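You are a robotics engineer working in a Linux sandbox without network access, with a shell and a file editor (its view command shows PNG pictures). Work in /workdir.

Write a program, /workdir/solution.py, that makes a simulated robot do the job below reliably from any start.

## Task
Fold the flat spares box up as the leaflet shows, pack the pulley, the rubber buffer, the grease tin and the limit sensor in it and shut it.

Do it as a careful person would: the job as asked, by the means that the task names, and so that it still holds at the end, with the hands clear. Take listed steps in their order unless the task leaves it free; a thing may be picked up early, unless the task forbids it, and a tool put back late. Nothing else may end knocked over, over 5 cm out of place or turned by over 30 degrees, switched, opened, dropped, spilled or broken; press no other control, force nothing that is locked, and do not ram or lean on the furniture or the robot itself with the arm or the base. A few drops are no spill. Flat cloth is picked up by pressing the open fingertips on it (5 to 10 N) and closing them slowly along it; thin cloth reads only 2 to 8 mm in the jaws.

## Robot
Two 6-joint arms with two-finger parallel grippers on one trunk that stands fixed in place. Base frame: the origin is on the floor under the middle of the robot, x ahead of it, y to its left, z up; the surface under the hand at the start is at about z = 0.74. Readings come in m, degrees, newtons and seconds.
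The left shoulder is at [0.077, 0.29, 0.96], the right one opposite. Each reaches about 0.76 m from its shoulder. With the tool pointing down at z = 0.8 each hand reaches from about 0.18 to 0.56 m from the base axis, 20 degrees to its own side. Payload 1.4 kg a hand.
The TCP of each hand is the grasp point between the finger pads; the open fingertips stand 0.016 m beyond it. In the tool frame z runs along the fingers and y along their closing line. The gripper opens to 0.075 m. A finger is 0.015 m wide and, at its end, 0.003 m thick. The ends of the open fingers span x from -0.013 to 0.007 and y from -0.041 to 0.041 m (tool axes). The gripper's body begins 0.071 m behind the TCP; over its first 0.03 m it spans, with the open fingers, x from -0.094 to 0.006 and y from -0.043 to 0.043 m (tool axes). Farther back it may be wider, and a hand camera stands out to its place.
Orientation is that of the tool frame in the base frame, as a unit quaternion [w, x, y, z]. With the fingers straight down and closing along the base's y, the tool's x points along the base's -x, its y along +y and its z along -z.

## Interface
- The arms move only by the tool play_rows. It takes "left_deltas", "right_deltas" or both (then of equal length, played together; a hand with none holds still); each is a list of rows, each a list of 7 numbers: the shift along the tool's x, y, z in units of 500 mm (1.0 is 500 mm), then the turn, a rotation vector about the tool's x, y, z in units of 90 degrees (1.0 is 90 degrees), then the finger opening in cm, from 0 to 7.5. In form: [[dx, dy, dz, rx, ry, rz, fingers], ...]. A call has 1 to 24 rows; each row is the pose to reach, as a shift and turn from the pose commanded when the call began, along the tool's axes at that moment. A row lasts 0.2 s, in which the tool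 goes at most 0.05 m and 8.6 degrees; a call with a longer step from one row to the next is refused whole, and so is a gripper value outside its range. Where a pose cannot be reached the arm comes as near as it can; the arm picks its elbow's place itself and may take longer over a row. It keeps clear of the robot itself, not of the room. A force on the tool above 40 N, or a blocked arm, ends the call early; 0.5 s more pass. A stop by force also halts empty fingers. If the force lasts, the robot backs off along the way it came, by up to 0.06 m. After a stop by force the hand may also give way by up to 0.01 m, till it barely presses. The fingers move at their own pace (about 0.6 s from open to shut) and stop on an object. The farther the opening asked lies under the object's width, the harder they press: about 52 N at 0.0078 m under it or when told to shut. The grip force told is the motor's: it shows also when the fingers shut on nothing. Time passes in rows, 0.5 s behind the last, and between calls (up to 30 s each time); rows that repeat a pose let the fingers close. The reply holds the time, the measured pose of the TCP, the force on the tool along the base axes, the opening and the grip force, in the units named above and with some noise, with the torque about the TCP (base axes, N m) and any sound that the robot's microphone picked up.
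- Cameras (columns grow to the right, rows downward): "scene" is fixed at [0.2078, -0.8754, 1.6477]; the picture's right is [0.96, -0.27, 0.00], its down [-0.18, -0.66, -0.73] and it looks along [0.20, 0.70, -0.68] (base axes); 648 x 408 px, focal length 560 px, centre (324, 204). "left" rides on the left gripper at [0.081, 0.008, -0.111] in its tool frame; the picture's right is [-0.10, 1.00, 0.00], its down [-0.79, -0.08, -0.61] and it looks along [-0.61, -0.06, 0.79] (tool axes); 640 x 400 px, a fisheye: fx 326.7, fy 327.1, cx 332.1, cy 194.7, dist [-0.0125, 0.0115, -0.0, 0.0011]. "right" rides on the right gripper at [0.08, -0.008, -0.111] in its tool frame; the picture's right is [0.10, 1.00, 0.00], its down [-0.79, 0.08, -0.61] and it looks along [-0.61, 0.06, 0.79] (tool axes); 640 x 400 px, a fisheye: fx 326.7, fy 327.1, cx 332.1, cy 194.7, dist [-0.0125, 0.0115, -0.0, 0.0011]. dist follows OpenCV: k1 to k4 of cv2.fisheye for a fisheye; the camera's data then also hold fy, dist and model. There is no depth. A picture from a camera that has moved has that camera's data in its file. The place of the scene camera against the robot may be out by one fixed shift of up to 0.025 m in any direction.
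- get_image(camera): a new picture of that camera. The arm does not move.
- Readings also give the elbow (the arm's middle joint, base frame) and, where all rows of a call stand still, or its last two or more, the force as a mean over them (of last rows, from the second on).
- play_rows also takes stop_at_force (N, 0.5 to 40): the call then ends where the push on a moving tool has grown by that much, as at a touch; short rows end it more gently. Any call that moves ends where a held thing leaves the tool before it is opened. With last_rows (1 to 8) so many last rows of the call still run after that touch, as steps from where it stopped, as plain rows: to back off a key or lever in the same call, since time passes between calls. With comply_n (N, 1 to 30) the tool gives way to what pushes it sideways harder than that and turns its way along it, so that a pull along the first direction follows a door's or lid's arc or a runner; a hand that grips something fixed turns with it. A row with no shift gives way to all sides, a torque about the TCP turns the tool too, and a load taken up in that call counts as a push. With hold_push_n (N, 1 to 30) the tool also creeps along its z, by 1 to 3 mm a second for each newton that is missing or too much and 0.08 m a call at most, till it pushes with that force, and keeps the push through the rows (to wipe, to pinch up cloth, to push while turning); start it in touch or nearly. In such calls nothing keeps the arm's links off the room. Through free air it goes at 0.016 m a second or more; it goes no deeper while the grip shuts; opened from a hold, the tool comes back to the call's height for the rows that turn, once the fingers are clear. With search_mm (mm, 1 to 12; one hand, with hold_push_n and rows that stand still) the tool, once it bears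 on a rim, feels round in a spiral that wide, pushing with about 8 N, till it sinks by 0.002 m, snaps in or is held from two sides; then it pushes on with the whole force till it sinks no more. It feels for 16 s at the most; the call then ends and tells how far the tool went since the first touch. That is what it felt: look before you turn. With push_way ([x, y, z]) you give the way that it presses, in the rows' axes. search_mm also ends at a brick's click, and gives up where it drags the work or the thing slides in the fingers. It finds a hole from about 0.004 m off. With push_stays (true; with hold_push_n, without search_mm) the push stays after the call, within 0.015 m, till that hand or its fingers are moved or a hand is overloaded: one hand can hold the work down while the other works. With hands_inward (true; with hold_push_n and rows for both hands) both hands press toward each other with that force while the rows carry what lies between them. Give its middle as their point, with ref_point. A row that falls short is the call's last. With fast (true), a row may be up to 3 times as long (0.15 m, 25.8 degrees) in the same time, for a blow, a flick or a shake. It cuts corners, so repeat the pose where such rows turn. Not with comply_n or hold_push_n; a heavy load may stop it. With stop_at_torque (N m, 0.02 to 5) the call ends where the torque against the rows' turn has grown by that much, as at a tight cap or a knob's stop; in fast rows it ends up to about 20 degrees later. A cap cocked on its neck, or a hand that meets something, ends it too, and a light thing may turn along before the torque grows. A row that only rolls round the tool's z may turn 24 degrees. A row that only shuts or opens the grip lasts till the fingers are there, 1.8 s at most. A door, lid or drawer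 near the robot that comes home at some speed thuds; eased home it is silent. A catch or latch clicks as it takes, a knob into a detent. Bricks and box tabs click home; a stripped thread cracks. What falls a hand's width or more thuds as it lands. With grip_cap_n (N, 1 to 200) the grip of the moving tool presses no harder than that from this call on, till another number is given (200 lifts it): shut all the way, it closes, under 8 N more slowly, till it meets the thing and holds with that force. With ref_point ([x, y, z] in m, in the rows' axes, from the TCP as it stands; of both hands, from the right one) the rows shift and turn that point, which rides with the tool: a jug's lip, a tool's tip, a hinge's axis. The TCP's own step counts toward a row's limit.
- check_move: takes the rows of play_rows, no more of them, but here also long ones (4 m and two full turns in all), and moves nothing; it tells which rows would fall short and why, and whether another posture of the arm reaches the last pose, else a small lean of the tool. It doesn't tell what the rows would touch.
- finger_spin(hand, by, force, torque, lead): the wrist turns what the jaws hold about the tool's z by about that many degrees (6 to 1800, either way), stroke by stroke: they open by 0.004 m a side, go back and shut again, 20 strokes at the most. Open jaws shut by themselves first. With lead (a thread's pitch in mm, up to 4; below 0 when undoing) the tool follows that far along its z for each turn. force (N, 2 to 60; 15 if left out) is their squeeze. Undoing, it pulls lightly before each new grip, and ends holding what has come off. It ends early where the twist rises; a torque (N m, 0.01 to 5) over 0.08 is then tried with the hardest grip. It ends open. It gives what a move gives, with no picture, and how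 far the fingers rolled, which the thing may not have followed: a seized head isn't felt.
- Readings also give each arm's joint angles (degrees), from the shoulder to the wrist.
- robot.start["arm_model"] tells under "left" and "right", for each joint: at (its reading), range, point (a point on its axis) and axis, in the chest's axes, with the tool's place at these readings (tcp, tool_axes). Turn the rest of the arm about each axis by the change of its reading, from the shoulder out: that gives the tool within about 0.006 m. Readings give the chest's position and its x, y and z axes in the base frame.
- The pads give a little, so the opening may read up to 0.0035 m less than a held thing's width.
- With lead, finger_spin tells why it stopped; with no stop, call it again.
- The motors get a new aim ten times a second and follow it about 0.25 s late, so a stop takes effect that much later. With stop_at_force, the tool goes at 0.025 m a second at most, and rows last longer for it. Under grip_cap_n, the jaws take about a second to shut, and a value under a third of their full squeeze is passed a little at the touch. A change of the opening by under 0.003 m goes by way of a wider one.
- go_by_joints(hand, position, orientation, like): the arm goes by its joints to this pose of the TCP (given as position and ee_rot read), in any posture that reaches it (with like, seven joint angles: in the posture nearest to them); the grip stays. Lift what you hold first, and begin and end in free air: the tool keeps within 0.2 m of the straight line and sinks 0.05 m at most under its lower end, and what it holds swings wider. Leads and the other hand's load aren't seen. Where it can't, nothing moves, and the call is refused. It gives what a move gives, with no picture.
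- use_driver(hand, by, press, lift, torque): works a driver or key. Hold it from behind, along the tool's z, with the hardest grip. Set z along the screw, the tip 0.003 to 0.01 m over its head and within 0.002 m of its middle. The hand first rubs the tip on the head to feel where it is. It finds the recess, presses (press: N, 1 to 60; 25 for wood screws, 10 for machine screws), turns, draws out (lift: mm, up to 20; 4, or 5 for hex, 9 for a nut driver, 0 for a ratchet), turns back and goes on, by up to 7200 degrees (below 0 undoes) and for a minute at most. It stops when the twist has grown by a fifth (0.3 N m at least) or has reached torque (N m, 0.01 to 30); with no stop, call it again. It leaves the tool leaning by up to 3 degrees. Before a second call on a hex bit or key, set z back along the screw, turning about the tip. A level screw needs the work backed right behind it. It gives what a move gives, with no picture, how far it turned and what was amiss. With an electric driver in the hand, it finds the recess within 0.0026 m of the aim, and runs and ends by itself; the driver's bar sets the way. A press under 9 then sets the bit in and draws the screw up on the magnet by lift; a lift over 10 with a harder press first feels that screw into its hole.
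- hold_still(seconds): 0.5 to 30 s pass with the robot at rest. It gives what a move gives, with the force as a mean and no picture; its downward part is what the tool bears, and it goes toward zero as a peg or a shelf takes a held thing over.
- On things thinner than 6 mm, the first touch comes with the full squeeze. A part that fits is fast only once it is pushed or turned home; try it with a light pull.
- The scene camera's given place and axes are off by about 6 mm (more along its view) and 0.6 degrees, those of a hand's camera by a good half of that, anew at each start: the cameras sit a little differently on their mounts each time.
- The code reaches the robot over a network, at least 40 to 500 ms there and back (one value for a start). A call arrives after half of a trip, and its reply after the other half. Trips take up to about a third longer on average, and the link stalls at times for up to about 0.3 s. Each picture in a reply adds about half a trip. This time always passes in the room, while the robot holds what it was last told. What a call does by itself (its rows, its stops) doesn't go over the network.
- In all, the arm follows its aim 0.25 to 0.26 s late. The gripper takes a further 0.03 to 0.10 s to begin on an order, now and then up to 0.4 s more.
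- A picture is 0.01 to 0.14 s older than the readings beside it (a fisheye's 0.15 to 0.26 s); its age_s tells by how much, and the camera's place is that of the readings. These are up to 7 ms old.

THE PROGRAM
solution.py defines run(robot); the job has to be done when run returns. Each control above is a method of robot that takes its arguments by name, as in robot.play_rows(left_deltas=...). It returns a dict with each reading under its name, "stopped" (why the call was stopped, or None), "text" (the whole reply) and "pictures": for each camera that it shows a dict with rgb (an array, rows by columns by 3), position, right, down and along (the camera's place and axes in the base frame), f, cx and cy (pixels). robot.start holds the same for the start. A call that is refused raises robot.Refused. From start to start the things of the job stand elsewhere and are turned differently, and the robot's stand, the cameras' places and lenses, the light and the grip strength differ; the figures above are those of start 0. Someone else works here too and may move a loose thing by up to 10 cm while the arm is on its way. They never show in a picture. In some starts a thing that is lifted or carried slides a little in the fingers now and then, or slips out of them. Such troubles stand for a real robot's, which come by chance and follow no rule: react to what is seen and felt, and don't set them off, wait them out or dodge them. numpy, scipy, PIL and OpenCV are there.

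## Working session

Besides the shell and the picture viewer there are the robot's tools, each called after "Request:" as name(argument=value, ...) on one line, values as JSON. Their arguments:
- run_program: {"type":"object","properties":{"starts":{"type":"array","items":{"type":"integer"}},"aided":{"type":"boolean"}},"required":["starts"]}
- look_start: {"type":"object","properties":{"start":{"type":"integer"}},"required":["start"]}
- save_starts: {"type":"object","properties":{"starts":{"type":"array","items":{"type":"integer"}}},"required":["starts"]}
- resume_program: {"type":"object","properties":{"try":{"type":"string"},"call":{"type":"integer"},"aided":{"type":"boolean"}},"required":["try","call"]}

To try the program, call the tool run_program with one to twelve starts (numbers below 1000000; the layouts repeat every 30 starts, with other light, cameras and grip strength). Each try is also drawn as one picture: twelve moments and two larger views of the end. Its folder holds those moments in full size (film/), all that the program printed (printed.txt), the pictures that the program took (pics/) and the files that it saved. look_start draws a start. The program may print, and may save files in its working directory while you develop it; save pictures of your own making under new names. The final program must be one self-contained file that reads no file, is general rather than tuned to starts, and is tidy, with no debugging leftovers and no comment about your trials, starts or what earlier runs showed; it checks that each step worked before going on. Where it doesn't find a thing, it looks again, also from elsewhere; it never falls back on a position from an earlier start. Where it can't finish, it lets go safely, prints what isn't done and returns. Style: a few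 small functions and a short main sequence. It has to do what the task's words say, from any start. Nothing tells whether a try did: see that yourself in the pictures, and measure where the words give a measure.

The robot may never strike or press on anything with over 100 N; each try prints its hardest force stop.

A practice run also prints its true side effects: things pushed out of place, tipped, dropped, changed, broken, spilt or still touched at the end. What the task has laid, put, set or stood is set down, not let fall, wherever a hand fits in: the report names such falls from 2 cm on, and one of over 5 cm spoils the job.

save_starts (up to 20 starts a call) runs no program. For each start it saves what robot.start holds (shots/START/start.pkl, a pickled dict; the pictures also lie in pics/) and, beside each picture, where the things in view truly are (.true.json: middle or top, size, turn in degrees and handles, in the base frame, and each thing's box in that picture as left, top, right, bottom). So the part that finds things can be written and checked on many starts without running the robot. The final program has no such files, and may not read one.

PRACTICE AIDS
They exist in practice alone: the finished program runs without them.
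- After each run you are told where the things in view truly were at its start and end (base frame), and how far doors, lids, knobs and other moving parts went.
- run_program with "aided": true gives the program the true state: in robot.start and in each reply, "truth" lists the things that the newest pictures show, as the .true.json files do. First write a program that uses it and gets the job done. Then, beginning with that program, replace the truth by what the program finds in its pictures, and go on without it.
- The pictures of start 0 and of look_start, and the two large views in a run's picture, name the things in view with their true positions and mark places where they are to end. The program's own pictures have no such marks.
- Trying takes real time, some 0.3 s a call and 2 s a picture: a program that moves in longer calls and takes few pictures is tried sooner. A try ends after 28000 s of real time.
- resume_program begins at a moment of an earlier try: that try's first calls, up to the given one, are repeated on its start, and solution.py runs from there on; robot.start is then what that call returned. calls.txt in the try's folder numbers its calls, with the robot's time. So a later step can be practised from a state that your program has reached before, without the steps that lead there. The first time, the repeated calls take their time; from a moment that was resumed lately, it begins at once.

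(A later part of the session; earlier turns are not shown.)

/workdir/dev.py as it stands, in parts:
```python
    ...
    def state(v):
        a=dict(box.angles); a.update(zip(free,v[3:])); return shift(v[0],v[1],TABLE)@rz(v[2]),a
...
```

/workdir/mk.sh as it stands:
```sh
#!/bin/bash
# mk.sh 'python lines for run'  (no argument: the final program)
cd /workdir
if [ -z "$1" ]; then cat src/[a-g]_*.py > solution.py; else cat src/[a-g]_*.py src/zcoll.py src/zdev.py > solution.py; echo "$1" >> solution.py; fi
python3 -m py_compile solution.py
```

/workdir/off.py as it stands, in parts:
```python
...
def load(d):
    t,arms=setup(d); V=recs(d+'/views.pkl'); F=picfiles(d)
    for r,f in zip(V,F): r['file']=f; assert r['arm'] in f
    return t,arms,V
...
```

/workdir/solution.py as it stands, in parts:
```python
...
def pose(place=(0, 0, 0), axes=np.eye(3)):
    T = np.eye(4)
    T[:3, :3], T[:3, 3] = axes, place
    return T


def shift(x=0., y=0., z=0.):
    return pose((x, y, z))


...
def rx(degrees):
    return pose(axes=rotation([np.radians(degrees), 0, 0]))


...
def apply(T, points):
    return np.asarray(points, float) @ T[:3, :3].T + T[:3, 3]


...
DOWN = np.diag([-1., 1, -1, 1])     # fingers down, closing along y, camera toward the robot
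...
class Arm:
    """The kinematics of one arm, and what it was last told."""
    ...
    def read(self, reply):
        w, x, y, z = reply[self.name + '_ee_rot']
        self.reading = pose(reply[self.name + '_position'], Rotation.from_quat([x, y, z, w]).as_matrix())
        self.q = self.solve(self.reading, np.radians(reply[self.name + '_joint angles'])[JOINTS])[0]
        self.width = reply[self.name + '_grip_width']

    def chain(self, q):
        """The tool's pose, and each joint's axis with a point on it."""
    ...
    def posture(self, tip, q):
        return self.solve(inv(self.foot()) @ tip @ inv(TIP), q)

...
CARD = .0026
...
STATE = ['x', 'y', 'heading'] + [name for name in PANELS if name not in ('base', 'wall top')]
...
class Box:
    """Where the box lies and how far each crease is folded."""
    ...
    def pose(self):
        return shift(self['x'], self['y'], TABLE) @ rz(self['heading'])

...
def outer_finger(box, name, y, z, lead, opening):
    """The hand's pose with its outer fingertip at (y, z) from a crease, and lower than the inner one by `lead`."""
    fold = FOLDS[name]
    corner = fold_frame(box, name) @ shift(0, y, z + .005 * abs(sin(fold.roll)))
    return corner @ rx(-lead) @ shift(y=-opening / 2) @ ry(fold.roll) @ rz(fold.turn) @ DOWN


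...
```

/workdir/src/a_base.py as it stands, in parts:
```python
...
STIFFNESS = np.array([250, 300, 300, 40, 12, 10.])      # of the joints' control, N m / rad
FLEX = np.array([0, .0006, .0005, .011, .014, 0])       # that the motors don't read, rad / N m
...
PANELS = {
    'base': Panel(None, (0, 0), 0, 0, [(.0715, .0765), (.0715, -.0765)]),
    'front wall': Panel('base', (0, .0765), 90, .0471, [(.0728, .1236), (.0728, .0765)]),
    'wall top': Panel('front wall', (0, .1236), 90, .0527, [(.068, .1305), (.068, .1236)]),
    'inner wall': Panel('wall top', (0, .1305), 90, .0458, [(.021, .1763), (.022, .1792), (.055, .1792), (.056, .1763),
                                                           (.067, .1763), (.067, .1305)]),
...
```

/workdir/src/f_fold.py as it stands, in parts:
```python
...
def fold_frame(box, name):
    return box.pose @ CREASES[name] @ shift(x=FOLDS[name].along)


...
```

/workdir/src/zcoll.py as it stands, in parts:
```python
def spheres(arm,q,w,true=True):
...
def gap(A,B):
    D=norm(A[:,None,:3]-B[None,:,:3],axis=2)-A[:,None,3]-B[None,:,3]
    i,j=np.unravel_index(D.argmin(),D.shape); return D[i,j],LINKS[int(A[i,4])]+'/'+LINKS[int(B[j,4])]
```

```bash
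cd /workdir; sed -n 75,141p /tmp/w4.txt | grep -v look_around | cut -c1-180; grep -n -B3 -A3 "40 N" /tmp/w14.txt | cut -c1-180; echo; sed -n 30,73p /tmp/w2.txt | cut -c1-180
```

```text
249   ! sweep stopped in row 5 (right hand): the force on the tool passed its limit at 40 N (the readings are from after the stop); the commanded pose is now the measured one
249 MISHAP a move was stopped
250 let_go | L [-2 -148 4] lag[-1 0 -1] w0.0 F[-3 4 4] want[0 0 0] | R [-93 -232 7] lag[0 -0 0] w49.9 F[1 -2 6] want[0 0 0]
251 let_go | L [-5 -146 64] lag[2 -1 3] w40.0 F[3 -1 -4] want[0 0 0] | R [-91 -232 71] lag[-2 -0 1] w58.3 F[0 0 -4] want[0 0 0]
252 let_go | L [-40 134 200] lag[2 1 -0] w40.0 F[-1 -1 -4] want[0 0 0] | r [-92 -233 71] lag[-1 0 0] w58.3 F[1 1 -3] want[0 0 0]
253   ! resync left
254 let_go | l [-37 135 201] lag[-1 -1 -1] w40.0 F[-1 -0 -1] want[0 0 0] | R [-37 -346 201] lag[-1 1 -1] w58.3 F[-3 -1 -2] want[0 0 0]
255   ! resync right
264 recover True [0.99, 0.97, 0.97, 0.99, 0.97, 0.97]  [-2 -2 0]
265 slide_box | l [109 112 189] lag[3 -1 1] w75.0 F[-1 -0 1] want[0 0 0] | R [-39 -349 199] lag[1 0 1] w75.0 F[6 2 1] want[0 0 0]
266 slide_box | L [-2 75 81] lag[2 -2 -1] w40.0 F[0 2 3] want[0 0 0] | r [-39 -349 200] lag[1 -0 0] w75.0 F[4 2 -1] want[0 0 0]
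267 slide_box l 0.98 d[-1 3 0]  e[-1 -5 0] 
268 slide_box | L [-1 74 25] lag[1 -1 0] w40.0 F[-0 1 3] want[0 0 0] | r [-40 -346 200] lag[1 -0 0] w75.0 F[3 2 -0] want[0 0 0]
269 slide_box | L [-1 73 24] lag[1 0 1] w9.0 F[-0 1 2] want[0 0 0] | r [-40 -346 200] lag[1 -0 0] w75.0 F[3 1 -0] want[0 0 0]
270 slide_box | L [-2 75 24] lag[1 1 1] w9.0 F[6 -3 -2] want[0 0 0] | r [-40 -346 200] lag[1 -0 0] w75.0 F[2 1 -0] want[0 0 0]
271 release_wall | L [-0 73 83] lag[0 -0 2] w40.0 F[-2 -1 -2] want[0 0 0] | r [-39 -350 200] lag[1 -0 0] w75.0 F[2 1 -0] want[0 0 0]
272 release_wall l 0.99 d[1 2 -1]   
273 hold_down | L [-1 -114 61] lag[1 2 1] w0.0 F[-2 1 3] want[0 0 0] | r [-41 -348 200] lag[2 -0 0] w75.0 F[3 1 -0] want[0 0 0]
274 hold_down l 0.98 d[2 1 1]  e[-1 -4 0] 
275 hold_down | L [-0 -147 1] lag[0 1 -3] w0.0 F[-1 1 21] want[0 0 18] | r [-39 -347 200] lag[1 -0 -0] w75.0 F[1 2 -0] want[0 0 0]
276 lift_edge | l [-0 -147 1] lag[0 1 -3] w0.0 F[-1 1 22] want[0 0 18] | R [-86 -260 40] lag[2 -0 -1] w59.6 F[0 -1 4] want[0 0 0]
277 lift_edge r 0.98 d[-0 1 -0] Nwing=13(13)  
278 sweep | l [-0 -146 1] lag[0 1 -3] w0.0 F[-1 1 21] want[0 0 18] | R [-89 -229 34] lag[1 0 -1] w49.7 F[2 0 -0] want[0 0 0]
279 sweep | L [-2 -145 0] lag[0 2 -3] w0.0 F[-1 5 23] want[4 -0 18] | R [-89 -234 6] lag[12 7 2] w50.2 F[-9 -2 13] want[-6 0 1]
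280 sweep | L [-2 -147 -1] lag[0 3 -2] w0.0 F[-0 6 26] want[4 -0 18] | R [-61 -237 28] lag[21 10 4] w50.4 F[-13 -4 3] want[-5 0 -0]
281 sweep | L [-3 -147 -1] lag[0 3 -2] w0.0 F[-0 7 26] want[4 -0 18] | R [-60 -238 21] lag[46 10 3] w50.8 F[-19 -2 9] want[-6 0 3]
282 sweep | L [-4 -146 -2] lag[0 3 -1] w0.0 F[2 5 25] want[6 -0 18] | R [-58 -239 22] lag[46 11 2] w50.8 F[-13 -1 6] want[-9 0 3]
283 sweep | L [-5 -146 -3] lag[1 3 0] w0.0 F[5 6 27] want[8 -0 18] | R [-56 -239 23] lag[46 12 1] w51.0 F[-17 -2 8] want[-12 0 3]
284 sweep | L [1 -149 -1] lag[-4 5 -1] w0.0 F[4 3 22] want[6 -0 18] | R [-57 -250 8] lag[44 22 2] w51.0 F[-11 -4 22] want[-9 0 9]
285 sweep | L [5 -150 0] lag[-5 6 -3] w0.0 F[-2 3 20] want[0 0 18] | R [-53 -229 71] lag[-1 1 -1] w49.7 F[3 1 -3] want[0 0 0]
286 sweep r 0.96 d[-14 13 1] Nwing=28(27)  
287 lift_edge | l [-2 -144 0] lag[-4 7 -3] w0.0 F[-1 2 21] want[0 0 18] | R [-86 -262 39] lag[1 2 -0] w60.5 F[0 -1 3] want[0 0 0]
288 lift_edge r 0.99 d[-3 -0 -0] Nwing=27(27)  
289 sweep | l [-3 -145 0] lag[-4 7 -3] w0.0 F[-0 1 21] want[0 0 18] | R [-86 -230 41] lag[1 2 2] w49.5 F[5 2 -2] want[0 0 0]
290 sweep | L [-6 -144 -1] lag[-4 6 -2] w0.0 F[-1 2 24] want[3 -0 18] | R [-77 -233 16] lag[3 5 1] w49.7 F[-7 -2 3] want[-5 0 2]
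291 sweep | L [-6 -144 -0] lag[-4 6 -2] w0.0 F[2 3 21] want[4 -0 18] | R [-62 -234 29] lag[23 6 4] w50.2 F[-13 -2 6] want[-5 0 -0]
292 sweep | L [-5 -144 -1] lag[-4 6 -2] w0.0 F[1 3 22] want[4 -0 18] | R [-63 -235 22] lag[49 7 1] w50.6 F[-17 -2 12] want[-6 0 3]
293 sweep | L [-7 -143 -2] lag[-4 6 -1] w0.0 F[2 5 23] want[6 -0 18] | R [-61 -235 23] lag[49 7 0] w50.8 F[-15 -2 11] want[-9 0 3]
294 sweep | L [-8 -143 -2] lag[-4 6 -1] w0.0 F[5 4 24] want[8 -0 18] | R [-57 -235 26] lag[48 8 -2] w50.8 F[-14 -1 11] want[-12 0 3]
295 sweep | L [-7 -143 -1] lag[-3 6 -1] w0.0 F[6 3 21] want[6 -0 18] | R [-24 -235 8] lag[12 6 2] w49.9 F[-2 -1 13] want[-9 0 9]
296 sweep | L [-3 -145 0] lag[-4 7 -3] w0.0 F[-1 3 23] want[0 0 18] | R [-50 -227 71] lag[-4 -1 -1] w49.5 F[6 1 -3] want[0 0 0]
297 sweep r 0.95 d[2 -0 0] Nwing=92(91)  
298 lift_edge | l [-1 -146 0] lag[-4 7 -3] w0.0 F[-1 4 22] want[0 0 18] | R [-37 -285 52] lag[2 2 -1] w60.3 F[-1 1 4] want[0 0 0]
299 lift_edge r 0.98 d[-1 1 -0] flap=1(1)  
300 pry | l [-2 -144 0] lag[-4 7 -3] w0.0 F[-1 4 22] want[0 0 18] | R [-1 -283 19] lag[1 2 -1] w66.2 F[-6 -1 2] want[0 0 0]
301 pry | L [-2 -145 1] lag[-4 7 -3] w0.0 F[1 4 22] want[-0 2 18] | R [-1 -268 6] lag[1 -2 -1] w66.4 F[-4 -3 4] want[0 -3 0]
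302 pry | L [-2 -145 1] lag[-4 7 -3] w0.0 F[0 3 20] want[-0 2 18] | R [-3 -270 2] lag[4 -2 -1] w66.0 F[3 -0 22] want[0 -3 17]
303 pry | l [-2 -145 1] lag[-4 7 -3] w0.0 F[0 3 22] want[-0 2 18] | R [-2 -278 1] lag[3 6 1] w47.3 F[3 -1 22] want[0 -2 17]
304 pry | l [-2 -145 1] lag[-4 7 -3] w0.0 F[0 3 22] want[-0 2 18] | R [-2 -279 1] lag[2 7 1] w43.6 F[-1 -5 18] want[0 -2 13]
305 pry | L [-2 -144 0] lag[-4 7 -3] w0.0 F[-0 3 21] want[0 0 18] | R [-2 -281 1] lag[2 -3 0] w43.6 F[0 -3 22] want[0 0 17]
306   ! pry right hand out of reach, approached as far as the arm can: row 6 (row 6: the arm would meet the other arm; short by 0.004 m and 3.0 degrees)
307 pry | L [-2 -144 0] lag[-4 7 -3] w0.0 F[-1 2 22] want[0 0 18] | R [-2 -280 11] lag[3 4 0] w34.5 F[1 -3 18] want[0 0 17]
308 pry | l [-2 -144 0] lag[-4 7 -3] w0.0 F[-2 2 22] want[0 0 18] | R [-35 -289 50] lag[-0 6 2] w60.3 F[6 1 -2] want[0 0 0]
309   ! resync right
310 pry r 0.98 d[1 -0 0] flap=8(9)  
311 sweep | l [-2 -145 0] lag[-4 7 -3] w0.0 F[-1 2 24] want[0 0 18] | R [1 -288 27] lag[-1 1 2] w50.4 F[-6 -1 2] want[0 0 0]
312 sweep | L [-2 -146 1] lag[-4 7 -3] w0.0 F[-1 5 18] want[-0 4 18] | R [-2 -279 5] lag[2 1 -2] w50.8 F[-1 -7 7] want[0 -6 1]
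313 sweep | L [-2 -145 1] lag[-4 7 -3] w0.0 F[-3 4 20] want[-0 2 18] | R [-2 -249 29] lag[3 7 -0] w50.6 F[-5 -6 6] want[0 -3 -0]
314 sweep | L [-2 -145 1] lag[-4 7 -3] w0.0 F[1 1 21] want[-0 2 18] | R [-4 -233 26] lag[4 4 -0] w50.6 F[-4 -6 4] want[0 -2 1]
315 sweep | L [-2 -144 0] lag[-4 7 -3] w0.0 F[1 2 22] want[0 0 18] | R [-0 -272 57] lag[0 1 2] w50.4 F[1 -0 -4] want[0 0 0]
316 sweep r 0.99 d[-0 -2 -1] flap=52(52) e[-4 -1 1] 
317 let_up | L [5 -111 61] lag[-5 5 0] w0.0 F[4 -4 -2] want[0 0 0] | r [-1 -274 56] lag[2 2 3] w50.4 F[2 0 -3] want[0 0 0]
318 fold_lid_flaps | l [1 -107 61] lag[-1 2 1] w0.0 F[4 -2 -4] want[0 0 0] | R [-64 -337 201] lag[-3 3 -1] w50.4 F[4 1 -1] want[0 0 0]
318 == SAVE fold_lid_flaps [344 100 7] cpu 44
40-214 pry | l [-5 -147 0] lag[1 3 -3] w0.0 F[-2 3 23] want[0 0 18] | R [-86 -261 38] lag[1 1 1] w59.6 F[2 -0 -2] want[0 0 0]
41-215 pry r 0.99 d[-2 -0 -1] Nwing=11(11) e[4 2 1] 
42-216 sweep | l [-6 -147 0] lag[1 3 -3] w0.0 F[-2 3 22] want[0 0 18] | R [-91 -230 31] lag[3 1 1] w49.8 F[0 -0 2] want[0 0 0]
43:217   ! sweep stopped in row 5 (right hand): the force on the tool passed its limit at 40 N (the readings are from after the stop); the commanded pose is now the measured one
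44-217 MISHAP a move was stopped
45-218 let_go | L [-6 -150 5] lag[-0 1 -1] w0.0 F[-0 2 4] want[0 0 0] | R [-94 -232 5] lag[0 -0 0] w49.6 F[2 2 6] want[0 0 0]
46-219 let_go | L [-6 -148 65] lag[1 -1 3] w39.5 F[3 -3 -4] want[0 0 0] | R [-92 -231 70] lag[-1 -1 -1] w57.7 F[0 -1 -3] want[0 0 0]

196 sweep | L [-0 -143 -1] lag[-0 -1 -2] w0.0 F[-4 4 24] want[-3 -0 18] | R [17 -228 8] lag[-2 -2 1] w49.9 F[-2 -2 16] want[4 0 9]
197 sweep | L [-2 -144 -1] lag[-0 1 -2] w0.0 F[-4 3 25] want[0 0 18] | R [55 -227 69] lag[-1 -1 1] w50.1 F[-1 2 -4] want[0 0 0]
198 sweep r 0.97 d[-0 1 -0] Fwing=90(92)  
199 lift_edge | l [-2 -143 -1] lag[0 1 -2] w0.0 F[-4 2 24] want[0 0 18] | R [-87 -262 38] lag[3 2 1] w60.0 F[1 -1 2] want[0 0 0]
200 lift_edge r 0.90 d[-5 -4 -0] Nwing=0(0)  
201 pry | l [-6 -146 -1] lag[0 1 -2] w0.0 F[-3 4 25] want[0 0 18] | R [-84 -230 19] lag[3 2 1] w67.6 F[1 -1 2] want[0 0 0]
202 pry | L [-7 -147 -1] lag[-0 2 -2] w0.0 F[-2 4 24] want[2 -0 18] | R [-73 -230 6] lag[3 2 0] w67.9 F[-4 -0 -2] want[-3 0 0]
203 pry | L [-7 -147 -1] lag[-0 2 -2] w0.0 F[-0 3 24] want[2 -0 18] | R [-75 -232 3] lag[2 2 1] w67.4 F[-2 -2 26] want[-3 0 17]
204 pry | l [-7 -147 -1] lag[-0 2 -2] w0.0 F[-1 3 24] want[2 -0 18] | R [-83 -232 2] lag[9 1 2] w50.6 F[-2 -2 26] want[-2 0 17]
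205 pry | l [-7 -147 -1] lag[-0 2 -2] w0.0 F[-1 3 24] want[2 -0 18] | R [-84 -231 2] lag[11 1 2] w47.1 F[-4 -2 20] want[-2 0 13]
206 pry | l [-7 -147 -1] lag[-0 2 -2] w0.0 F[-1 3 24] want[2 -0 18] | R [-84 -231 2] lag[11 2 2] w47.1 F[-4 -2 19] want[-2 0 9]
207 pry | L [-7 -147 -1] lag[1 2 -2] w0.0 F[1 3 22] want[0 0 18] | R [-85 -232 3] lag[1 2 1] w46.7 F[-6 -0 25] want[0 0 17]
208 pry | L [-7 -147 -1] lag[0 2 -2] w0.0 F[0 3 21] want[0 0 18] | R [-72 -238 6] lag[-2 9 7] w3.0 F[-3 0 6] want[0 0 17]
209 pry | l [-7 -147 -1] lag[0 2 -2] w0.0 F[-1 4 21] want[0 0 18] | R [-86 -262 39] lag[2 2 0] w59.8 F[4 1 -2] want[0 0 0]
210 pry r 0.86 d[0 2 0] Nwing=10(11)  
211 sweep | l [-6 -146 -1] lag[0 2 -2] w0.0 F[-1 2 22] want[0 0 18] | R [-90 -230 31] lag[2 2 0] w49.9 F[4 2 -3] want[0 0 0]
212 sweep | L [-7 -146 -1] lag[-0 3 -2] w0.0 F[-1 4 26] want[4 -0 18] | R [-90 -235 4] lag[13 7 2] w50.4 F[-6 -3 15] want[-6 0 1]
213 sweep | L [-7 -147 -1] lag[-1 3 -2] w0.0 F[1 3 23] want[4 -0 18] | R [-63 -236 28] lag[24 9 4] w50.6 F[-13 -1 3] want[-5 0 -0]
214 sweep | L [-6 -147 -1] lag[-1 3 -2] w0.0 F[1 3 25] want[4 -0 18] | R [-36 -236 21] lag[21 8 3] w50.6 F[-12 -3 6] want[-6 0 3]
215 sweep | L [-8 -147 -1] lag[-1 4 -1] w0.0 F[2 4 22] want[6 -0 18] | R [-32 -237 21] lag[20 10 3] w50.6 F[-13 -1 3] want[-9 0 3]
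216 sweep | L [-8 -149 -2] lag[-2 6 -1] w0.0 F[6 2 21] want[8 -0 18] | R [-24 -241 21] lag[14 14 3] w50.6 F[-12 -1 1] want[-12 0 3]
217 sweep | L [-6 -150 -2] lag[-3 7 -1] w0.0 F[3 -0 19] want[6 -0 18] | R [-10 -242 9] lag[-3 14 1] w50.1 F[-4 -2 11] want[-8 0 9]
218 sweep | L [-2 -151 -0] lag[-3 7 -3] w0.0 F[0 -0 17] want[0 0 18] | R [-52 -228 70] lag[-2 0 -0] w49.9 F[1 -0 -5] want[0 0 0]
219 sweep r 0.94 d[-8 14 1] Nwing=87(90)  
220 lift_edge | l [-4 -143 -0] lag[-3 7 -3] w0.0 F[0 0 17] want[0 0 18] | R [-35 -284 51] lag[0 1 0] w60.5 F[-0 -1 3] want[0 0 0]
221 lift_edge r 0.98 d[-3 -0 -0] flap=2(1)  
222 pry | l [-5 -143 -0] lag[-3 7 -3] w0.0 F[1 -0 18] want[0 0 18] | R [-0 -281 18] lag[0 0 -0] w66.2 F[-1 1 2] want[0 0 0]
223 pry | L [-5 -144 0] lag[-3 7 -2] w0.0 F[-2 2 17] want[-0 2 18] | R [-2 -269 5] lag[2 -2 -1] w66.5 F[-7 -3 2] want[0 -3 0]
224 pry | L [-5 -144 0] lag[-3 7 -2] w0.0 F[2 -1 17] want[-0 2 18] | R [-3 -270 2] lag[4 -2 -0] w66.0 F[3 -1 22] want[0 -3 17]
225 pry | l [-5 -144 0] lag[-3 7 -2] w0.0 F[2 -1 16] want[-0 2 18] | R [-2 -278 -0] lag[4 6 2] w48.1 F[1 -1 20] want[0 -2 17]
226 pry | l [-5 -144 0] lag[-3 7 -2] w0.0 F[1 -1 16] want[-0 2 18] | R [-2 -279 0] lag[3 8 2] w44.6 F[5 -3 16] want[0 -2 13]
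227 pry | L [-4 -143 -0] lag[-4 7 -2] w0.0 F[-0 -2 19] want[0 0 18] | R [-2 -281 1] lag[3 -2 1] w44.4 F[-1 -2 19] want[0 0 17]
228 pry | L [-4 -143 -0] lag[-4 7 -2] w0.0 F[-0 -0 20] want[0 0 18] | R [-3 -279 11] lag[5 3 -1] w34.7 F[-0 -3 17] want[0 0 17]
229 pry | l [-4 -143 -0] lag[-4 7 -2] w0.0 F[1 0 19] want[0 0 18] | R [-35 -283 52] lag[0 0 -0] w60.5 F[5 2 -2] want[0 0 0]
230 pry r 0.99 d[-0 -1 -0] flap=11(11)  
231 sweep | l [-5 -143 -0] lag[-4 7 -2] w0.0 F[-1 -0 20] want[0 0 18] | R [-1 -288 29] lag[1 1 0] w49.9 F[-6 0 1] want[0 0 0]
232 sweep | L [-6 -145 0] lag[-2 7 -2] w0.0 F[-3 4 18] want[-0 4 18] | R [-1 -275 4] lag[2 -2 -0] w50.4 F[3 -6 3] want[0 -6 1]
233 sweep | L [-4 -144 0] lag[-4 6 -2] w0.0 F[1 -1 18] want[-0 2 18] | R [-2 -244 30] lag[3 2 -1] w49.9 F[-3 -4 2] want[0 -3 -0]
234 sweep | L [-4 -144 0] lag[-4 7 -2] w0.0 F[0 -1 19] want[-0 2 18] | R [-3 -232 27] lag[3 3 -1] w50.1 F[-5 -6 4] want[0 -2 1]
235 sweep | L [-4 -143 -0] lag[-5 7 -2] w0.0 F[1 -0 19] want[0 0 18] | R [1 -271 58] lag[-1 0 1] w49.9 F[-0 0 -4] want[0 0 0]
236 sweep r 0.99 d[2 -1 0] flap=53(54)  
237 let_up | L [2 -108 61] lag[-4 3 -0] w0.0 F[5 -4 -2] want[0 0 0] | r [2 -273 58] lag[-0 1 0] w49.9 F[1 1 -4] want[0 0 0]
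238 fold_lid_flaps | l [-1 -105 61] lag[-1 0 0] w0.0 F[4 -4 -3] want[0 0 0] | R [-57 -335 199] lag[0 1 1] w49.9 F[2 -0 -2] want[0 0 0]
238 == SAVE fold_lid_flaps [339 99 6] cpu 26
```

```bash
cd /workdir; ./mk.sh; cat > t11.py <<'E'
import pickle,sys
exec(open('/workdir/solution.py').read()); exec(open('/workdir/src/zcoll.py').read())
st=pickle.load(open('/workdir/runs/090_start4/start.pkl','rb'))
L,R=[Arm(n,st,np.zeros(30)) for n in ('left','right')]
np.set_printoptions(precision=3,suppress=True,linewidth=200)
print(np.degrees(R.limits).T)
box=Box(np.zeros(len(STATE))); box.state[:3]=.362,.11,0
hold=box.pose@shift(0,-.15,CARD)@rx(-33)@DOWN
ql=L.posture(hold,L.zero)[0]; A=spheres(L,ql,0)
for name in ('far wing','near wing'):
  for y,z,lead in ((.046,0,8),(.039,0,8),(.02,.02,8),(0,.026,6),(-.012,.024,4),(-.024,.019,3),(-.024,.005,3)):
    tip=outer_finger(box,name,y,z,lead,.05); q,m=R.posture(tip,R.zero); T,ax,p=R.chain(q)
    J=np.c_[np.cross(ax,T[:3,3]-p),ax]
    Ji=np.linalg.inv(J)[:3]
    print(name,y,z,tip[:3,3],np.degrees(q).round(0),round(m,4),'gain',norm(Ji,axis=0).round(1),'cam',apply(T,(.086,0,-.118)),'motor',apply(T,(-.094,0,-.086)),gap(A,spheres(R,q,.05)))
E
python3 t11.py
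```

```text
[[-148.  -88.   16.  -88.    2. -118.]
 [ 173.  118.  175.   88.  178.  118.]]
far wing 0.046 0 [ 0.45  -0.118  0.747] [ 20.  50.  84.  45.  65. -69.] 0.0 gain [2.3 4.  6.8 4.4 0.  2.5] cam [ 0.462 -0.251  0.833] motor [ 0.469 -0.074  0.877] (np.float64(0.04496722139808576), 'body/body')
far wing 0.039 0 [ 0.443 -0.118  0.747] [ 20.  49.  87.  44.  65. -68.] 0.0 gain [2.3 4.  6.6 4.4 0.  2.5] cam [ 0.455 -0.251  0.833] motor [ 0.462 -0.074  0.877] (np.float64(0.04559831317584165), 'body/body')
far wing 0.02 0.02 [ 0.424 -0.118  0.767] [ 21.  43.  92.  43.  65. -67.] 0.0 gain [2.4 3.9 6.2 4.3 0.1 2.6] cam [ 0.436 -0.251  0.853] motor [ 0.443 -0.074  0.897] (np.float64(0.05178151689656904), 'body/body')
far wing 0 0.026 [ 0.404 -0.118  0.772] [ 22.  37. 101.  38.  66. -66.] 0.0 gain [2.5 3.8 5.6 4.2 0.2 2.8] cam [ 0.413 -0.251  0.859] motor [ 0.418 -0.074  0.903] (np.float64(0.05331617861002129), 'body/body')
far wing -0.012 0.024 [ 0.392 -0.118  0.769] [ 23.  34. 107.  33.  66. -65.] 0.0 gain [2.7 3.8 5.3 4.2 0.3 2.9] cam [ 0.398 -0.251  0.856] motor [ 0.401 -0.074  0.9  ] (np.float64(0.05277720112429758), 'body/body')
far wing -0.024 0.019 [ 0.38  -0.118  0.764] [ 24.  32. 112.  28.  67. -64.] 0.0 gain [2.8 3.8 5.1 4.2 0.4 3. ] cam [ 0.385 -0.251  0.851] motor [ 0.387 -0.074  0.895] (np.float64(0.050678690975401536), 'body/body')
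far wing -0.024 0.005 [ 0.38  -0.118  0.75 ] [ 24.  34. 113.  26.  67. -64.] 0.0 gain [2.8 3.8 5.1 4.3 0.4 3. ] cam [ 0.385 -0.251  0.837] motor [ 0.387 -0.074  0.881] (np.float64(0.04494684959836569), 'body/body')
near wing 0.046 0 [ 0.274 -0.118  0.747] [ 38.  14. 149.  -5.  76. -51.] 0.0 gain [4.2 5.4 4.2 5.8 1.5 4. ] cam [ 0.262 -0.251  0.833] motor [ 0.255 -0.074  0.877] (np.float64(0.07998602969068724), 'body/body')
near wing 0.039 0 [ 0.281 -0.118  0.747] [ 37.  15. 148.  -4.  76. -52.] 0.0 gain [4.1 5.3 4.2 5.6 1.5 3.9] cam [ 0.269 -0.251  0.833] motor [ 0.262 -0.074  0.877] (np.float64(0.0751100604572547), 'body/body')
near wing 0.02 0.02 [ 0.3   -0.118  0.767] [ 35.  13. 143.   4.  75. -54.] 0.0 gain [3.8 4.9 4.3 5.2 1.3 3.7] cam [ 0.288 -0.251  0.853] motor [ 0.281 -0.074  0.897] (np.float64(0.07079853706108771), 'body/body')
near wing 0 0.026 [ 0.32  -0.118  0.772] [ 32.  16. 136.  10.  73. -57.] 0.0 gain [3.5 4.5 4.4 4.9 1.1 3.5] cam [ 0.311 -0.251  0.859] motor [ 0.306 -0.074  0.903] (np.float64(0.06236366373819499), 'body/body')
near wing -0.012 0.024 [ 0.332 -0.118  0.769] [ 30.  19. 132.  13.  71. -59.] 0.0 gain [3.4 4.3 4.5 4.7 0.9 3.4] cam [ 0.326 -0.251  0.856] motor [ 0.323 -0.074  0.9  ] (np.float64(0.05614739496909865), 'body/body')
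near wing -0.024 0.019 [ 0.344 -0.118  0.764] [ 28.  23. 128.  15.  70. -60.] 0.0 gain [3.2 4.2 4.6 4.6 0.8 3.3] cam [ 0.339 -0.251  0.851] motor [ 0.337 -0.074  0.895] (np.float64(0.05156254473776485), 'body/body')
near wing -0.024 0.005 [ 0.344 -0.118  0.75 ] [ 28.  25. 129.  12.  70. -60.] 0.0 gain [3.2 4.2 4.6 4.6 0.8 3.3] cam [ 0.339 -0.251  0.837] motor [ 0.337 -0.074  0.881] (np.float64(0.04534787809743393), 'body/body')
```

```bash
cd /workdir; cat >> t11.py <<'E'
print()
for bx in (.345,.362,.39,.41):
  box.state[0]=bx
  for arm,name in ((R,'far wing'),(R,'near wing'),(L,'near side'),(L,'far side')):
    box.state[1]=.11 if arm is R else .03
    out=[]
    for lead in (8,5,2):
        tip=outer_finger(box,name,PANELS[name].length+.005,0,lead,.05); q,m=arm.posture(tip,arm.zero); T,ax,p=arm.chain(q)
        pt=apply(fold_frame(box,name),(0,PANELS[name].length+.005,0))
        lv=np.cross(ax,pt-p); C=(lv.T*(1/STIFFNESS+FLEX))@lv*1000
        out.append(f'Cxx {C[0,0]:.2f} Czx {C[0,2]:.2f} Czz {C[2,2]:.2f} Czy {C[1,2]:.2f} Cxy {C[0,1]:.2f} r {C[0,2]/C[2,2]:.2f} e{np.degrees(q[2]):.0f}')
    print(bx,name,*out,sep=' | ')
E
python3 t11.py | tail -16
for s in 4 14 24 2 9 16; do echo == $s; awk '/SAVE survey/{f=1} f{print} /SAVE fold_sides/{exit}' runs/090_start$s/det.txt | grep sweep | tail -9 | cut -c1-100; done
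```

```text
0.345 | far wing | Cxx 3.65 Czx 0.58 Czz 0.98 Czy 0.85 Cxy -0.25 r 0.59 e91 | Cxx 3.69 Czx 0.74 Czz 0.99 Czy 0.85 Cxy -0.27 r 0.75 e95 | Cxx 3.70 Czx 0.89 Czz 1.02 Czy 0.84 Cxy -0.30 r 0.88 e100
0.345 | near wing | Cxx 3.88 Czx 0.44 Czz 0.47 Czy 0.95 Cxy -0.17 r 0.94 e152 | Cxx 3.89 Czx 0.28 Czz 0.46 Czy 0.95 Cxy -0.16 r 0.61 e150 | Cxx 3.88 Czx 0.12 Czz 0.47 Czy 0.96 Cxy -0.15 r 0.26 e147
0.345 | near side | Cxx 3.79 Czx 0.42 Czz 0.42 Czy -0.74 Cxy 0.15 r 1.00 e141 | Cxx 3.83 Czx 0.26 Czz 0.41 Czy -0.74 Cxy 0.13 r 0.65 e139 | Cxx 3.84 Czx 0.10 Czz 0.41 Czy -0.74 Cxy 0.12 r 0.25 e137
0.345 | far side | Cxx 3.71 Czx 0.60 Czz 1.01 Czy -0.53 Cxy 0.38 r 0.59 e75 | Cxx 3.73 Czx 0.76 Czz 1.02 Czy -0.53 Cxy 0.38 r 0.75 e80 | Cxx 3.73 Czx 0.93 Czz 1.06 Czy -0.53 Cxy 0.38 r 0.88 e85
0.362 | far wing | Cxx 3.62 Czx 0.60 Czz 1.04 Czy 0.84 Cxy -0.27 r 0.57 e85 | Cxx 3.66 Czx 0.75 Czz 1.05 Czy 0.84 Cxy -0.29 r 0.72 e90 | Cxx 3.67 Czx 0.91 Czz 1.08 Czy 0.84 Cxy -0.31 r 0.84 e94
0.362 | near wing | Cxx 3.88 Czx 0.47 Czz 0.49 Czy 0.94 Cxy -0.20 r 0.95 e149 | Cxx 3.90 Czx 0.31 Czz 0.48 Czy 0.94 Cxy -0.19 r 0.64 e146 | Cxx 3.88 Czx 0.15 Czz 0.49 Czy 0.95 Cxy -0.19 r 0.30 e143
0.362 | near side | Cxx 3.80 Czx 0.46 Czz 0.44 Czy -0.73 Cxy 0.17 r 1.03 e139 | Cxx 3.83 Czx 0.30 Czz 0.43 Czy -0.73 Cxy 0.16 r 0.69 e136 | Cxx 3.84 Czx 0.14 Czz 0.44 Czy -0.74 Cxy 0.15 r 0.32 e134
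0.362 | far side | Cxx 3.67 Czx 0.61 Czz 1.07 Czy -0.53 Cxy 0.41 r 0.57 e68 | Cxx 3.70 Czx 0.77 Czz 1.09 Czy -0.53 Cxy 0.41 r 0.71 e74 | Cxx 3.70 Czx 0.94 Czz 1.12 Czy -0.53 Cxy 0.41 r 0.84 e79
0.39 | far wing | Cxx 3.56 Czx 0.62 Czz 1.15 Czy 0.84 Cxy -0.30 r 0.54 e74 | Cxx 3.60 Czx 0.77 Czz 1.16 Czy 0.84 Cxy -0.32 r 0.67 e79 | Cxx 3.62 Czx 0.93 Czz 1.19 Czy 0.83 Cxy -0.34 r 0.78 e84
0.39 | near wing | Cxx 3.89 Czx 0.51 Czz 0.54 Czy 0.93 Cxy -0.25 r 0.94 e143 | Cxx 3.89 Czx 0.35 Czz 0.53 Czy 0.93 Cxy -0.25 r 0.66 e140 | Cxx 3.87 Czx 0.19 Czz 0.53 Czy 0.94 Cxy -0.24 r 0.36 e137
0.39 | near side | Cxx 3.82 Czx 0.51 Czz 0.49 Czy -0.71 Cxy 0.21 r 1.04 e134 | Cxx 3.84 Czx 0.35 Czz 0.48 Czy -0.72 Cxy 0.21 r 0.73 e131 | Cxx 3.85 Czx 0.19 Czz 0.48 Czy -0.72 Cxy 0.20 r 0.39 e129
0.39 | far side | Cxx 3.60 Czx 0.62 Czz 1.18 Czy -0.51 Cxy 0.46 r 0.52 e54 | Cxx 3.64 Czx 0.79 Czz 1.20 Czy -0.51 Cxy 0.45 r 0.66 e61 | Cxx 3.65 Czx 0.96 Czz 1.23 Czy -0.51 Cxy 0.45 r 0.78 e68
0.41 | far wing | Cxx 3.51 Czx 0.63 Czz 1.23 Czy 0.83 Cxy -0.32 r 0.51 e64 | Cxx 3.55 Czx 0.79 Czz 1.24 Czy 0.83 Cxy -0.34 r 0.63 e71 | Cxx 3.58 Czx 0.95 Czz 1.27 Czy 0.83 Cxy -0.37 r 0.74 e77
0.41 | near wing | Cxx 3.88 Czx 0.54 Czz 0.58 Czy 0.92 Cxy -0.29 r 0.93 e139 | Cxx 3.88 Czx 0.38 Czz 0.57 Czy 0.93 Cxy -0.28 r 0.67 e136 | Cxx 3.86 Czx 0.22 Czz 0.57 Czy 0.93 Cxy -0.27 r 0.39 e133
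0.41 | near side | Cxx 3.82 Czx 0.54 Czz 0.53 Czy -0.70 Cxy 0.24 r 1.03 e130 | Cxx 3.85 Czx 0.38 Czz 0.51 Czy -0.70 Cxy 0.24 r 0.75 e128 | Cxx 3.85 Czx 0.22 Czz 0.52 Czy -0.71 Cxy 0.24 r 0.43 e125
0.41 | far side | Cxx 3.53 Czx 0.61 Czz 1.26 Czy -0.50 Cxy 0.50 r 0.49 e39 | Cxx 3.58 Czx 0.79 Czz 1.28 Czy -0.50 Cxy 0.49 r 0.62 e50 | Cxx 3.60 Czx 0.96 Czz 1.31 Czy -0.50 Cxy 0.49 r 0.73 e58
== 4
97 sweep | L [-102 45 33] lag[2 -1 -1] w50.2 F[0 0 3] want[0 0 0] | r [-12 -57 -1] lag[2 1 -0] w0.0 
98 sweep | L [-90 44 7] lag[0 -1 -0] w50.6 F[-4 -4 -1] want[-6 0 1] | R [-16 -58 -2] lag[3 1 1] w0.0
99 sweep | L [-65 47 38] lag[20 -3 1] w50.8 F[-13 3 5] want[-3 0 -0] | R [-13 -56 -1] lag[2 -0 -0] w
100 sweep | L [-36 49 25] lag[20 -5 2] w50.6 F[-10 1 7] want[-4 0 3] | R [-13 -57 -1] lag[1 0 0] w0.
101 sweep | L [-32 48 24] lag[19 -5 2] w50.6 F[-12 2 4] want[-7 0 3] | R [-14 -56 -1] lag[1 -1 0] w0
102 sweep | L [-19 51 25] lag[8 -8 2] w50.6 F[-3 -3 -1] want[-10 0 3] | R [-16 -56 -2] lag[1 -1 1] w
103 sweep | L [-18 52 21] lag[3 -8 -1] w50.4 F[-3 0 19] want[-6 0 9] | R [-14 -56 -2] lag[1 -1 0] w0
104 sweep | L [-59 42 76] lag[1 2 1] w50.2 F[1 1 -3] want[0 0 0] | R [-11 -56 -0] lag[0 -0 -1] w0.0 
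105 sweep l 0.92 d[-4 -1 0] FBE=-0(-6) NS=79(78) NFE=1(-5) NBE=-0(-5) e[-5 -6 0] 
== 14
108 sweep | L [-102 44 31] lag[2 -0 2] w49.8 F[1 -0 1] want[0 0 0] | r [-12 -59 -1] lag[1 2 0] w0.0 
109 sweep | L [-90 46 8] lag[0 -3 -1] w50.1 F[-6 1 2] want[-6 0 1] | R [-15 -58 -1] lag[1 1 1] w0.0 
110 sweep | L [-66 49 37] lag[21 -5 2] w50.4 F[-13 2 3] want[-3 0 -0] | R [-14 -58 -2] lag[1 1 1] w0
111 sweep | L [-32 50 25] lag[16 -6 2] w50.1 F[-9 2 6] want[-4 0 3] | R [-14 -58 -2] lag[1 1 1] w0.0
112 sweep | L [-28 50 25] lag[14 -7 2] w50.1 F[-8 0 2] want[-7 0 3] | R [-15 -58 -2] lag[1 1 1] w0.0
113 sweep | L [-18 52 27] lag[7 -9 1] w50.1 F[-3 -4 1] want[-9 0 3] | R [-17 -58 -2] lag[1 1 2] w0.0
114 sweep | L [-17 52 22] lag[2 -8 -1] w49.8 F[-3 1 20] want[-6 0 9] | R [-14 -57 -2] lag[0 -0 1] w0
115 sweep | L [-58 44 77] lag[-1 0 0] w49.8 F[1 -0 -3] want[0 0 0] | R [-12 -57 -1] lag[1 0 1] w0.0 
116 sweep l 0.95 d[-5 -2 -0] NS=79(79) NFE=1(-7) NBE=-0(-7) e[4 -3 0] 
== 24
87 sweep | L [-100 45 32] lag[-0 -1 0] w50.6 F[-0 1 4] want[0 0 0] | r [-10 -59 -1] lag[1 1 0] w0.0 
88 sweep | L [-90 47 7] lag[0 -4 0] w50.9 F[-6 4 2] want[-6 0 1] | R [-13 -58 -2] lag[1 0 1] w0.0 F[
89 sweep | L [-63 49 37] lag[17 -6 2] w51.0 F[-8 0 6] want[-3 0 -0] | R [-12 -58 -2] lag[2 0 1] w0.0
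90 sweep | L [-27 49 25] lag[11 -6 1] w50.9 F[-9 1 4] want[-4 0 3] | R [-12 -57 -2] lag[2 -0 1] w0.0
91 sweep | L [-25 49 26] lag[11 -6 1] w50.9 F[-11 2 1] want[-6 0 3] | R [-14 -58 -2] lag[2 0 1] w0.0
92 sweep | L [-19 51 27] lag[7 -8 0] w51.0 F[-11 3 3] want[-8 0 3] | R [-15 -59 -3] lag[2 0 2] w0.0 
93 sweep | L [-18 51 22] lag[2 -7 -2] w50.6 F[-3 1 20] want[-5 0 9] | R [-14 -58 -2] lag[2 0 1] w0.0
94 sweep | L [-56 45 78] lag[-3 -1 -0] w50.6 F[1 1 -3] want[0 0 0] | R [-10 -57 -1] lag[1 -0 -0] w0.
95 sweep l 0.94 d[-2 -2 -0] NS=80(81) NFE=0(-9) NBE=-0(-9) e[4 2 0] 
== 2
86 sweep l 0.96 d[-1 -0 0] FS=80(80)  
97 sweep | L [-102 46 32] lag[2 -2 0] w50.4 F[-2 2 3] want[0 0 0] | r [-11 -59 -2] lag[2 2 1] w0.0 F
98 sweep | L [-91 47 7] lag[1 -4 0] w50.6 F[-7 1 3] want[-6 0 1] | R [-14 -59 -2] lag[3 2 2] w0.0 F[
99 sweep | L [-64 50 37] lag[18 -7 3] w50.8 F[-11 3 5] want[-3 0 -0] | R [-11 -58 -2] lag[1 1 1] w0.
100 sweep | L [-24 50 25] lag[8 -6 2] w50.6 F[-9 2 4] want[-4 0 3] | R [-12 -58 -2] lag[2 1 1] w0.0 
101 sweep | L [-21 50 26] lag[7 -6 1] w50.6 F[-8 3 3] want[-5 0 3] | R [-13 -58 -3] lag[2 2 2] w0.0 
102 sweep | L [-21 50 20] lag[4 -5 -0] w50.4 F[-4 2 21] want[-4 0 9] | R [-12 -58 -2] lag[2 1 1] w0.
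103 sweep | L [-57 44 77] lag[-2 0 0] w50.4 F[2 -0 -4] want[0 0 0] | R [-10 -57 -1] lag[1 1 -0] w0.0
104 sweep l 0.95 d[-1 -2 0] NS=79(79) NFE=1(-6) NBE=-1(-6)  
== 9
113 sweep | L [-103 46 32] lag[2 -2 0] w50.2 F[1 -0 2] want[0 0 0] | r [-11 -60 -1] lag[4 3 -1] w0.0
114 sweep | L [-101 51 6] lag[11 -8 2] w51.0 F[-10 3 13] want[-6 0 1] | R [-14 -60 -2] lag[4 2 0] w0
115 sweep | L [-67 54 37] lag[22 -10 3] w51.0 F[-12 4 6] want[-3 0 -0] | R [-13 -59 -1] lag[3 2 0] w
116 sweep | L [-32 52 24] lag[16 -9 2] w50.8 F[-10 4 5] want[-4 0 3] | R [-13 -59 -1] lag[3 2 0] w0.
117 sweep | L [-29 53 25] lag[15 -10 3] w50.8 F[-11 2 3] want[-7 0 3] | R [-13 -59 -1] lag[3 1 0] w0
118 sweep | L [-20 54 26] lag[8 -12 2] w51.0 F[-2 -3 0] want[-10 0 3] | R [-15 -59 -2] lag[3 1 1] w0
119 sweep | L [-19 54 21] lag[3 -10 -1] w50.5 F[-2 1 20] want[-6 0 9] | R [-13 -58 -1] lag[2 1 0] w0
120 sweep | L [-58 44 76] lag[-0 -0 1] w50.2 F[1 1 -4] want[0 0 0] | R [-10 -58 -0] lag[2 1 -1] w0.0
121 sweep l 0.91 d[-2 -2 0] FBE=0(-7) NS=78(78) NFE=1(-6) NBE=-0(-6) e[-1 -6 -0] 
== 16
116 sweep | L [-100 45 37] lag[1 -1 1] w50.0 F[-1 2 3] want[0 0 0] | r [-13 -55 -1] lag[2 1 0] w0.0 
117 sweep | L [-93 48 12] lag[4 -5 1] w50.4 F[-6 2 3] want[-6 0 2] | R [-16 -55 -3] lag[3 1 2] w0.0 
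118 sweep | L [-56 48 37] lag[11 -5 2] w50.4 F[-8 3 4] want[-3 0 -0] | R [-15 -55 -2] lag[3 1 1] w0.
119 sweep | L [-25 49 25] lag[9 -5 1] w50.4 F[-8 1 5] want[-4 0 3] | R [-13 -54 -2] lag[1 1 0] w0.0 
120 sweep | L [-24 49 25] lag[10 -6 2] w50.6 F[-10 4 4] want[-6 0 3] | R [-15 -55 -2] lag[2 1 1] w0.
121 sweep | L [-23 49 26] lag[10 -6 2] w50.8 F[-6 -3 2] want[-7 0 3] | R [-16 -55 -2] lag[2 1 1] w0.
122 sweep | L [-21 50 20] lag[6 -6 -0] w50.4 F[-4 1 20] want[-5 0 9] | R [-14 -54 -2] lag[1 0 1] w0.
123 sweep | L [-58 45 76] lag[-0 -1 1] w50.0 F[1 1 -4] want[0 0 0] | R [-12 -55 -1] lag[1 2 0] w0.0 
124 sweep l 0.93 d[4 -3 1] NS=81(81) NFE=0(-8) NBE=-0(-8) e[-3 -4 1] 
```

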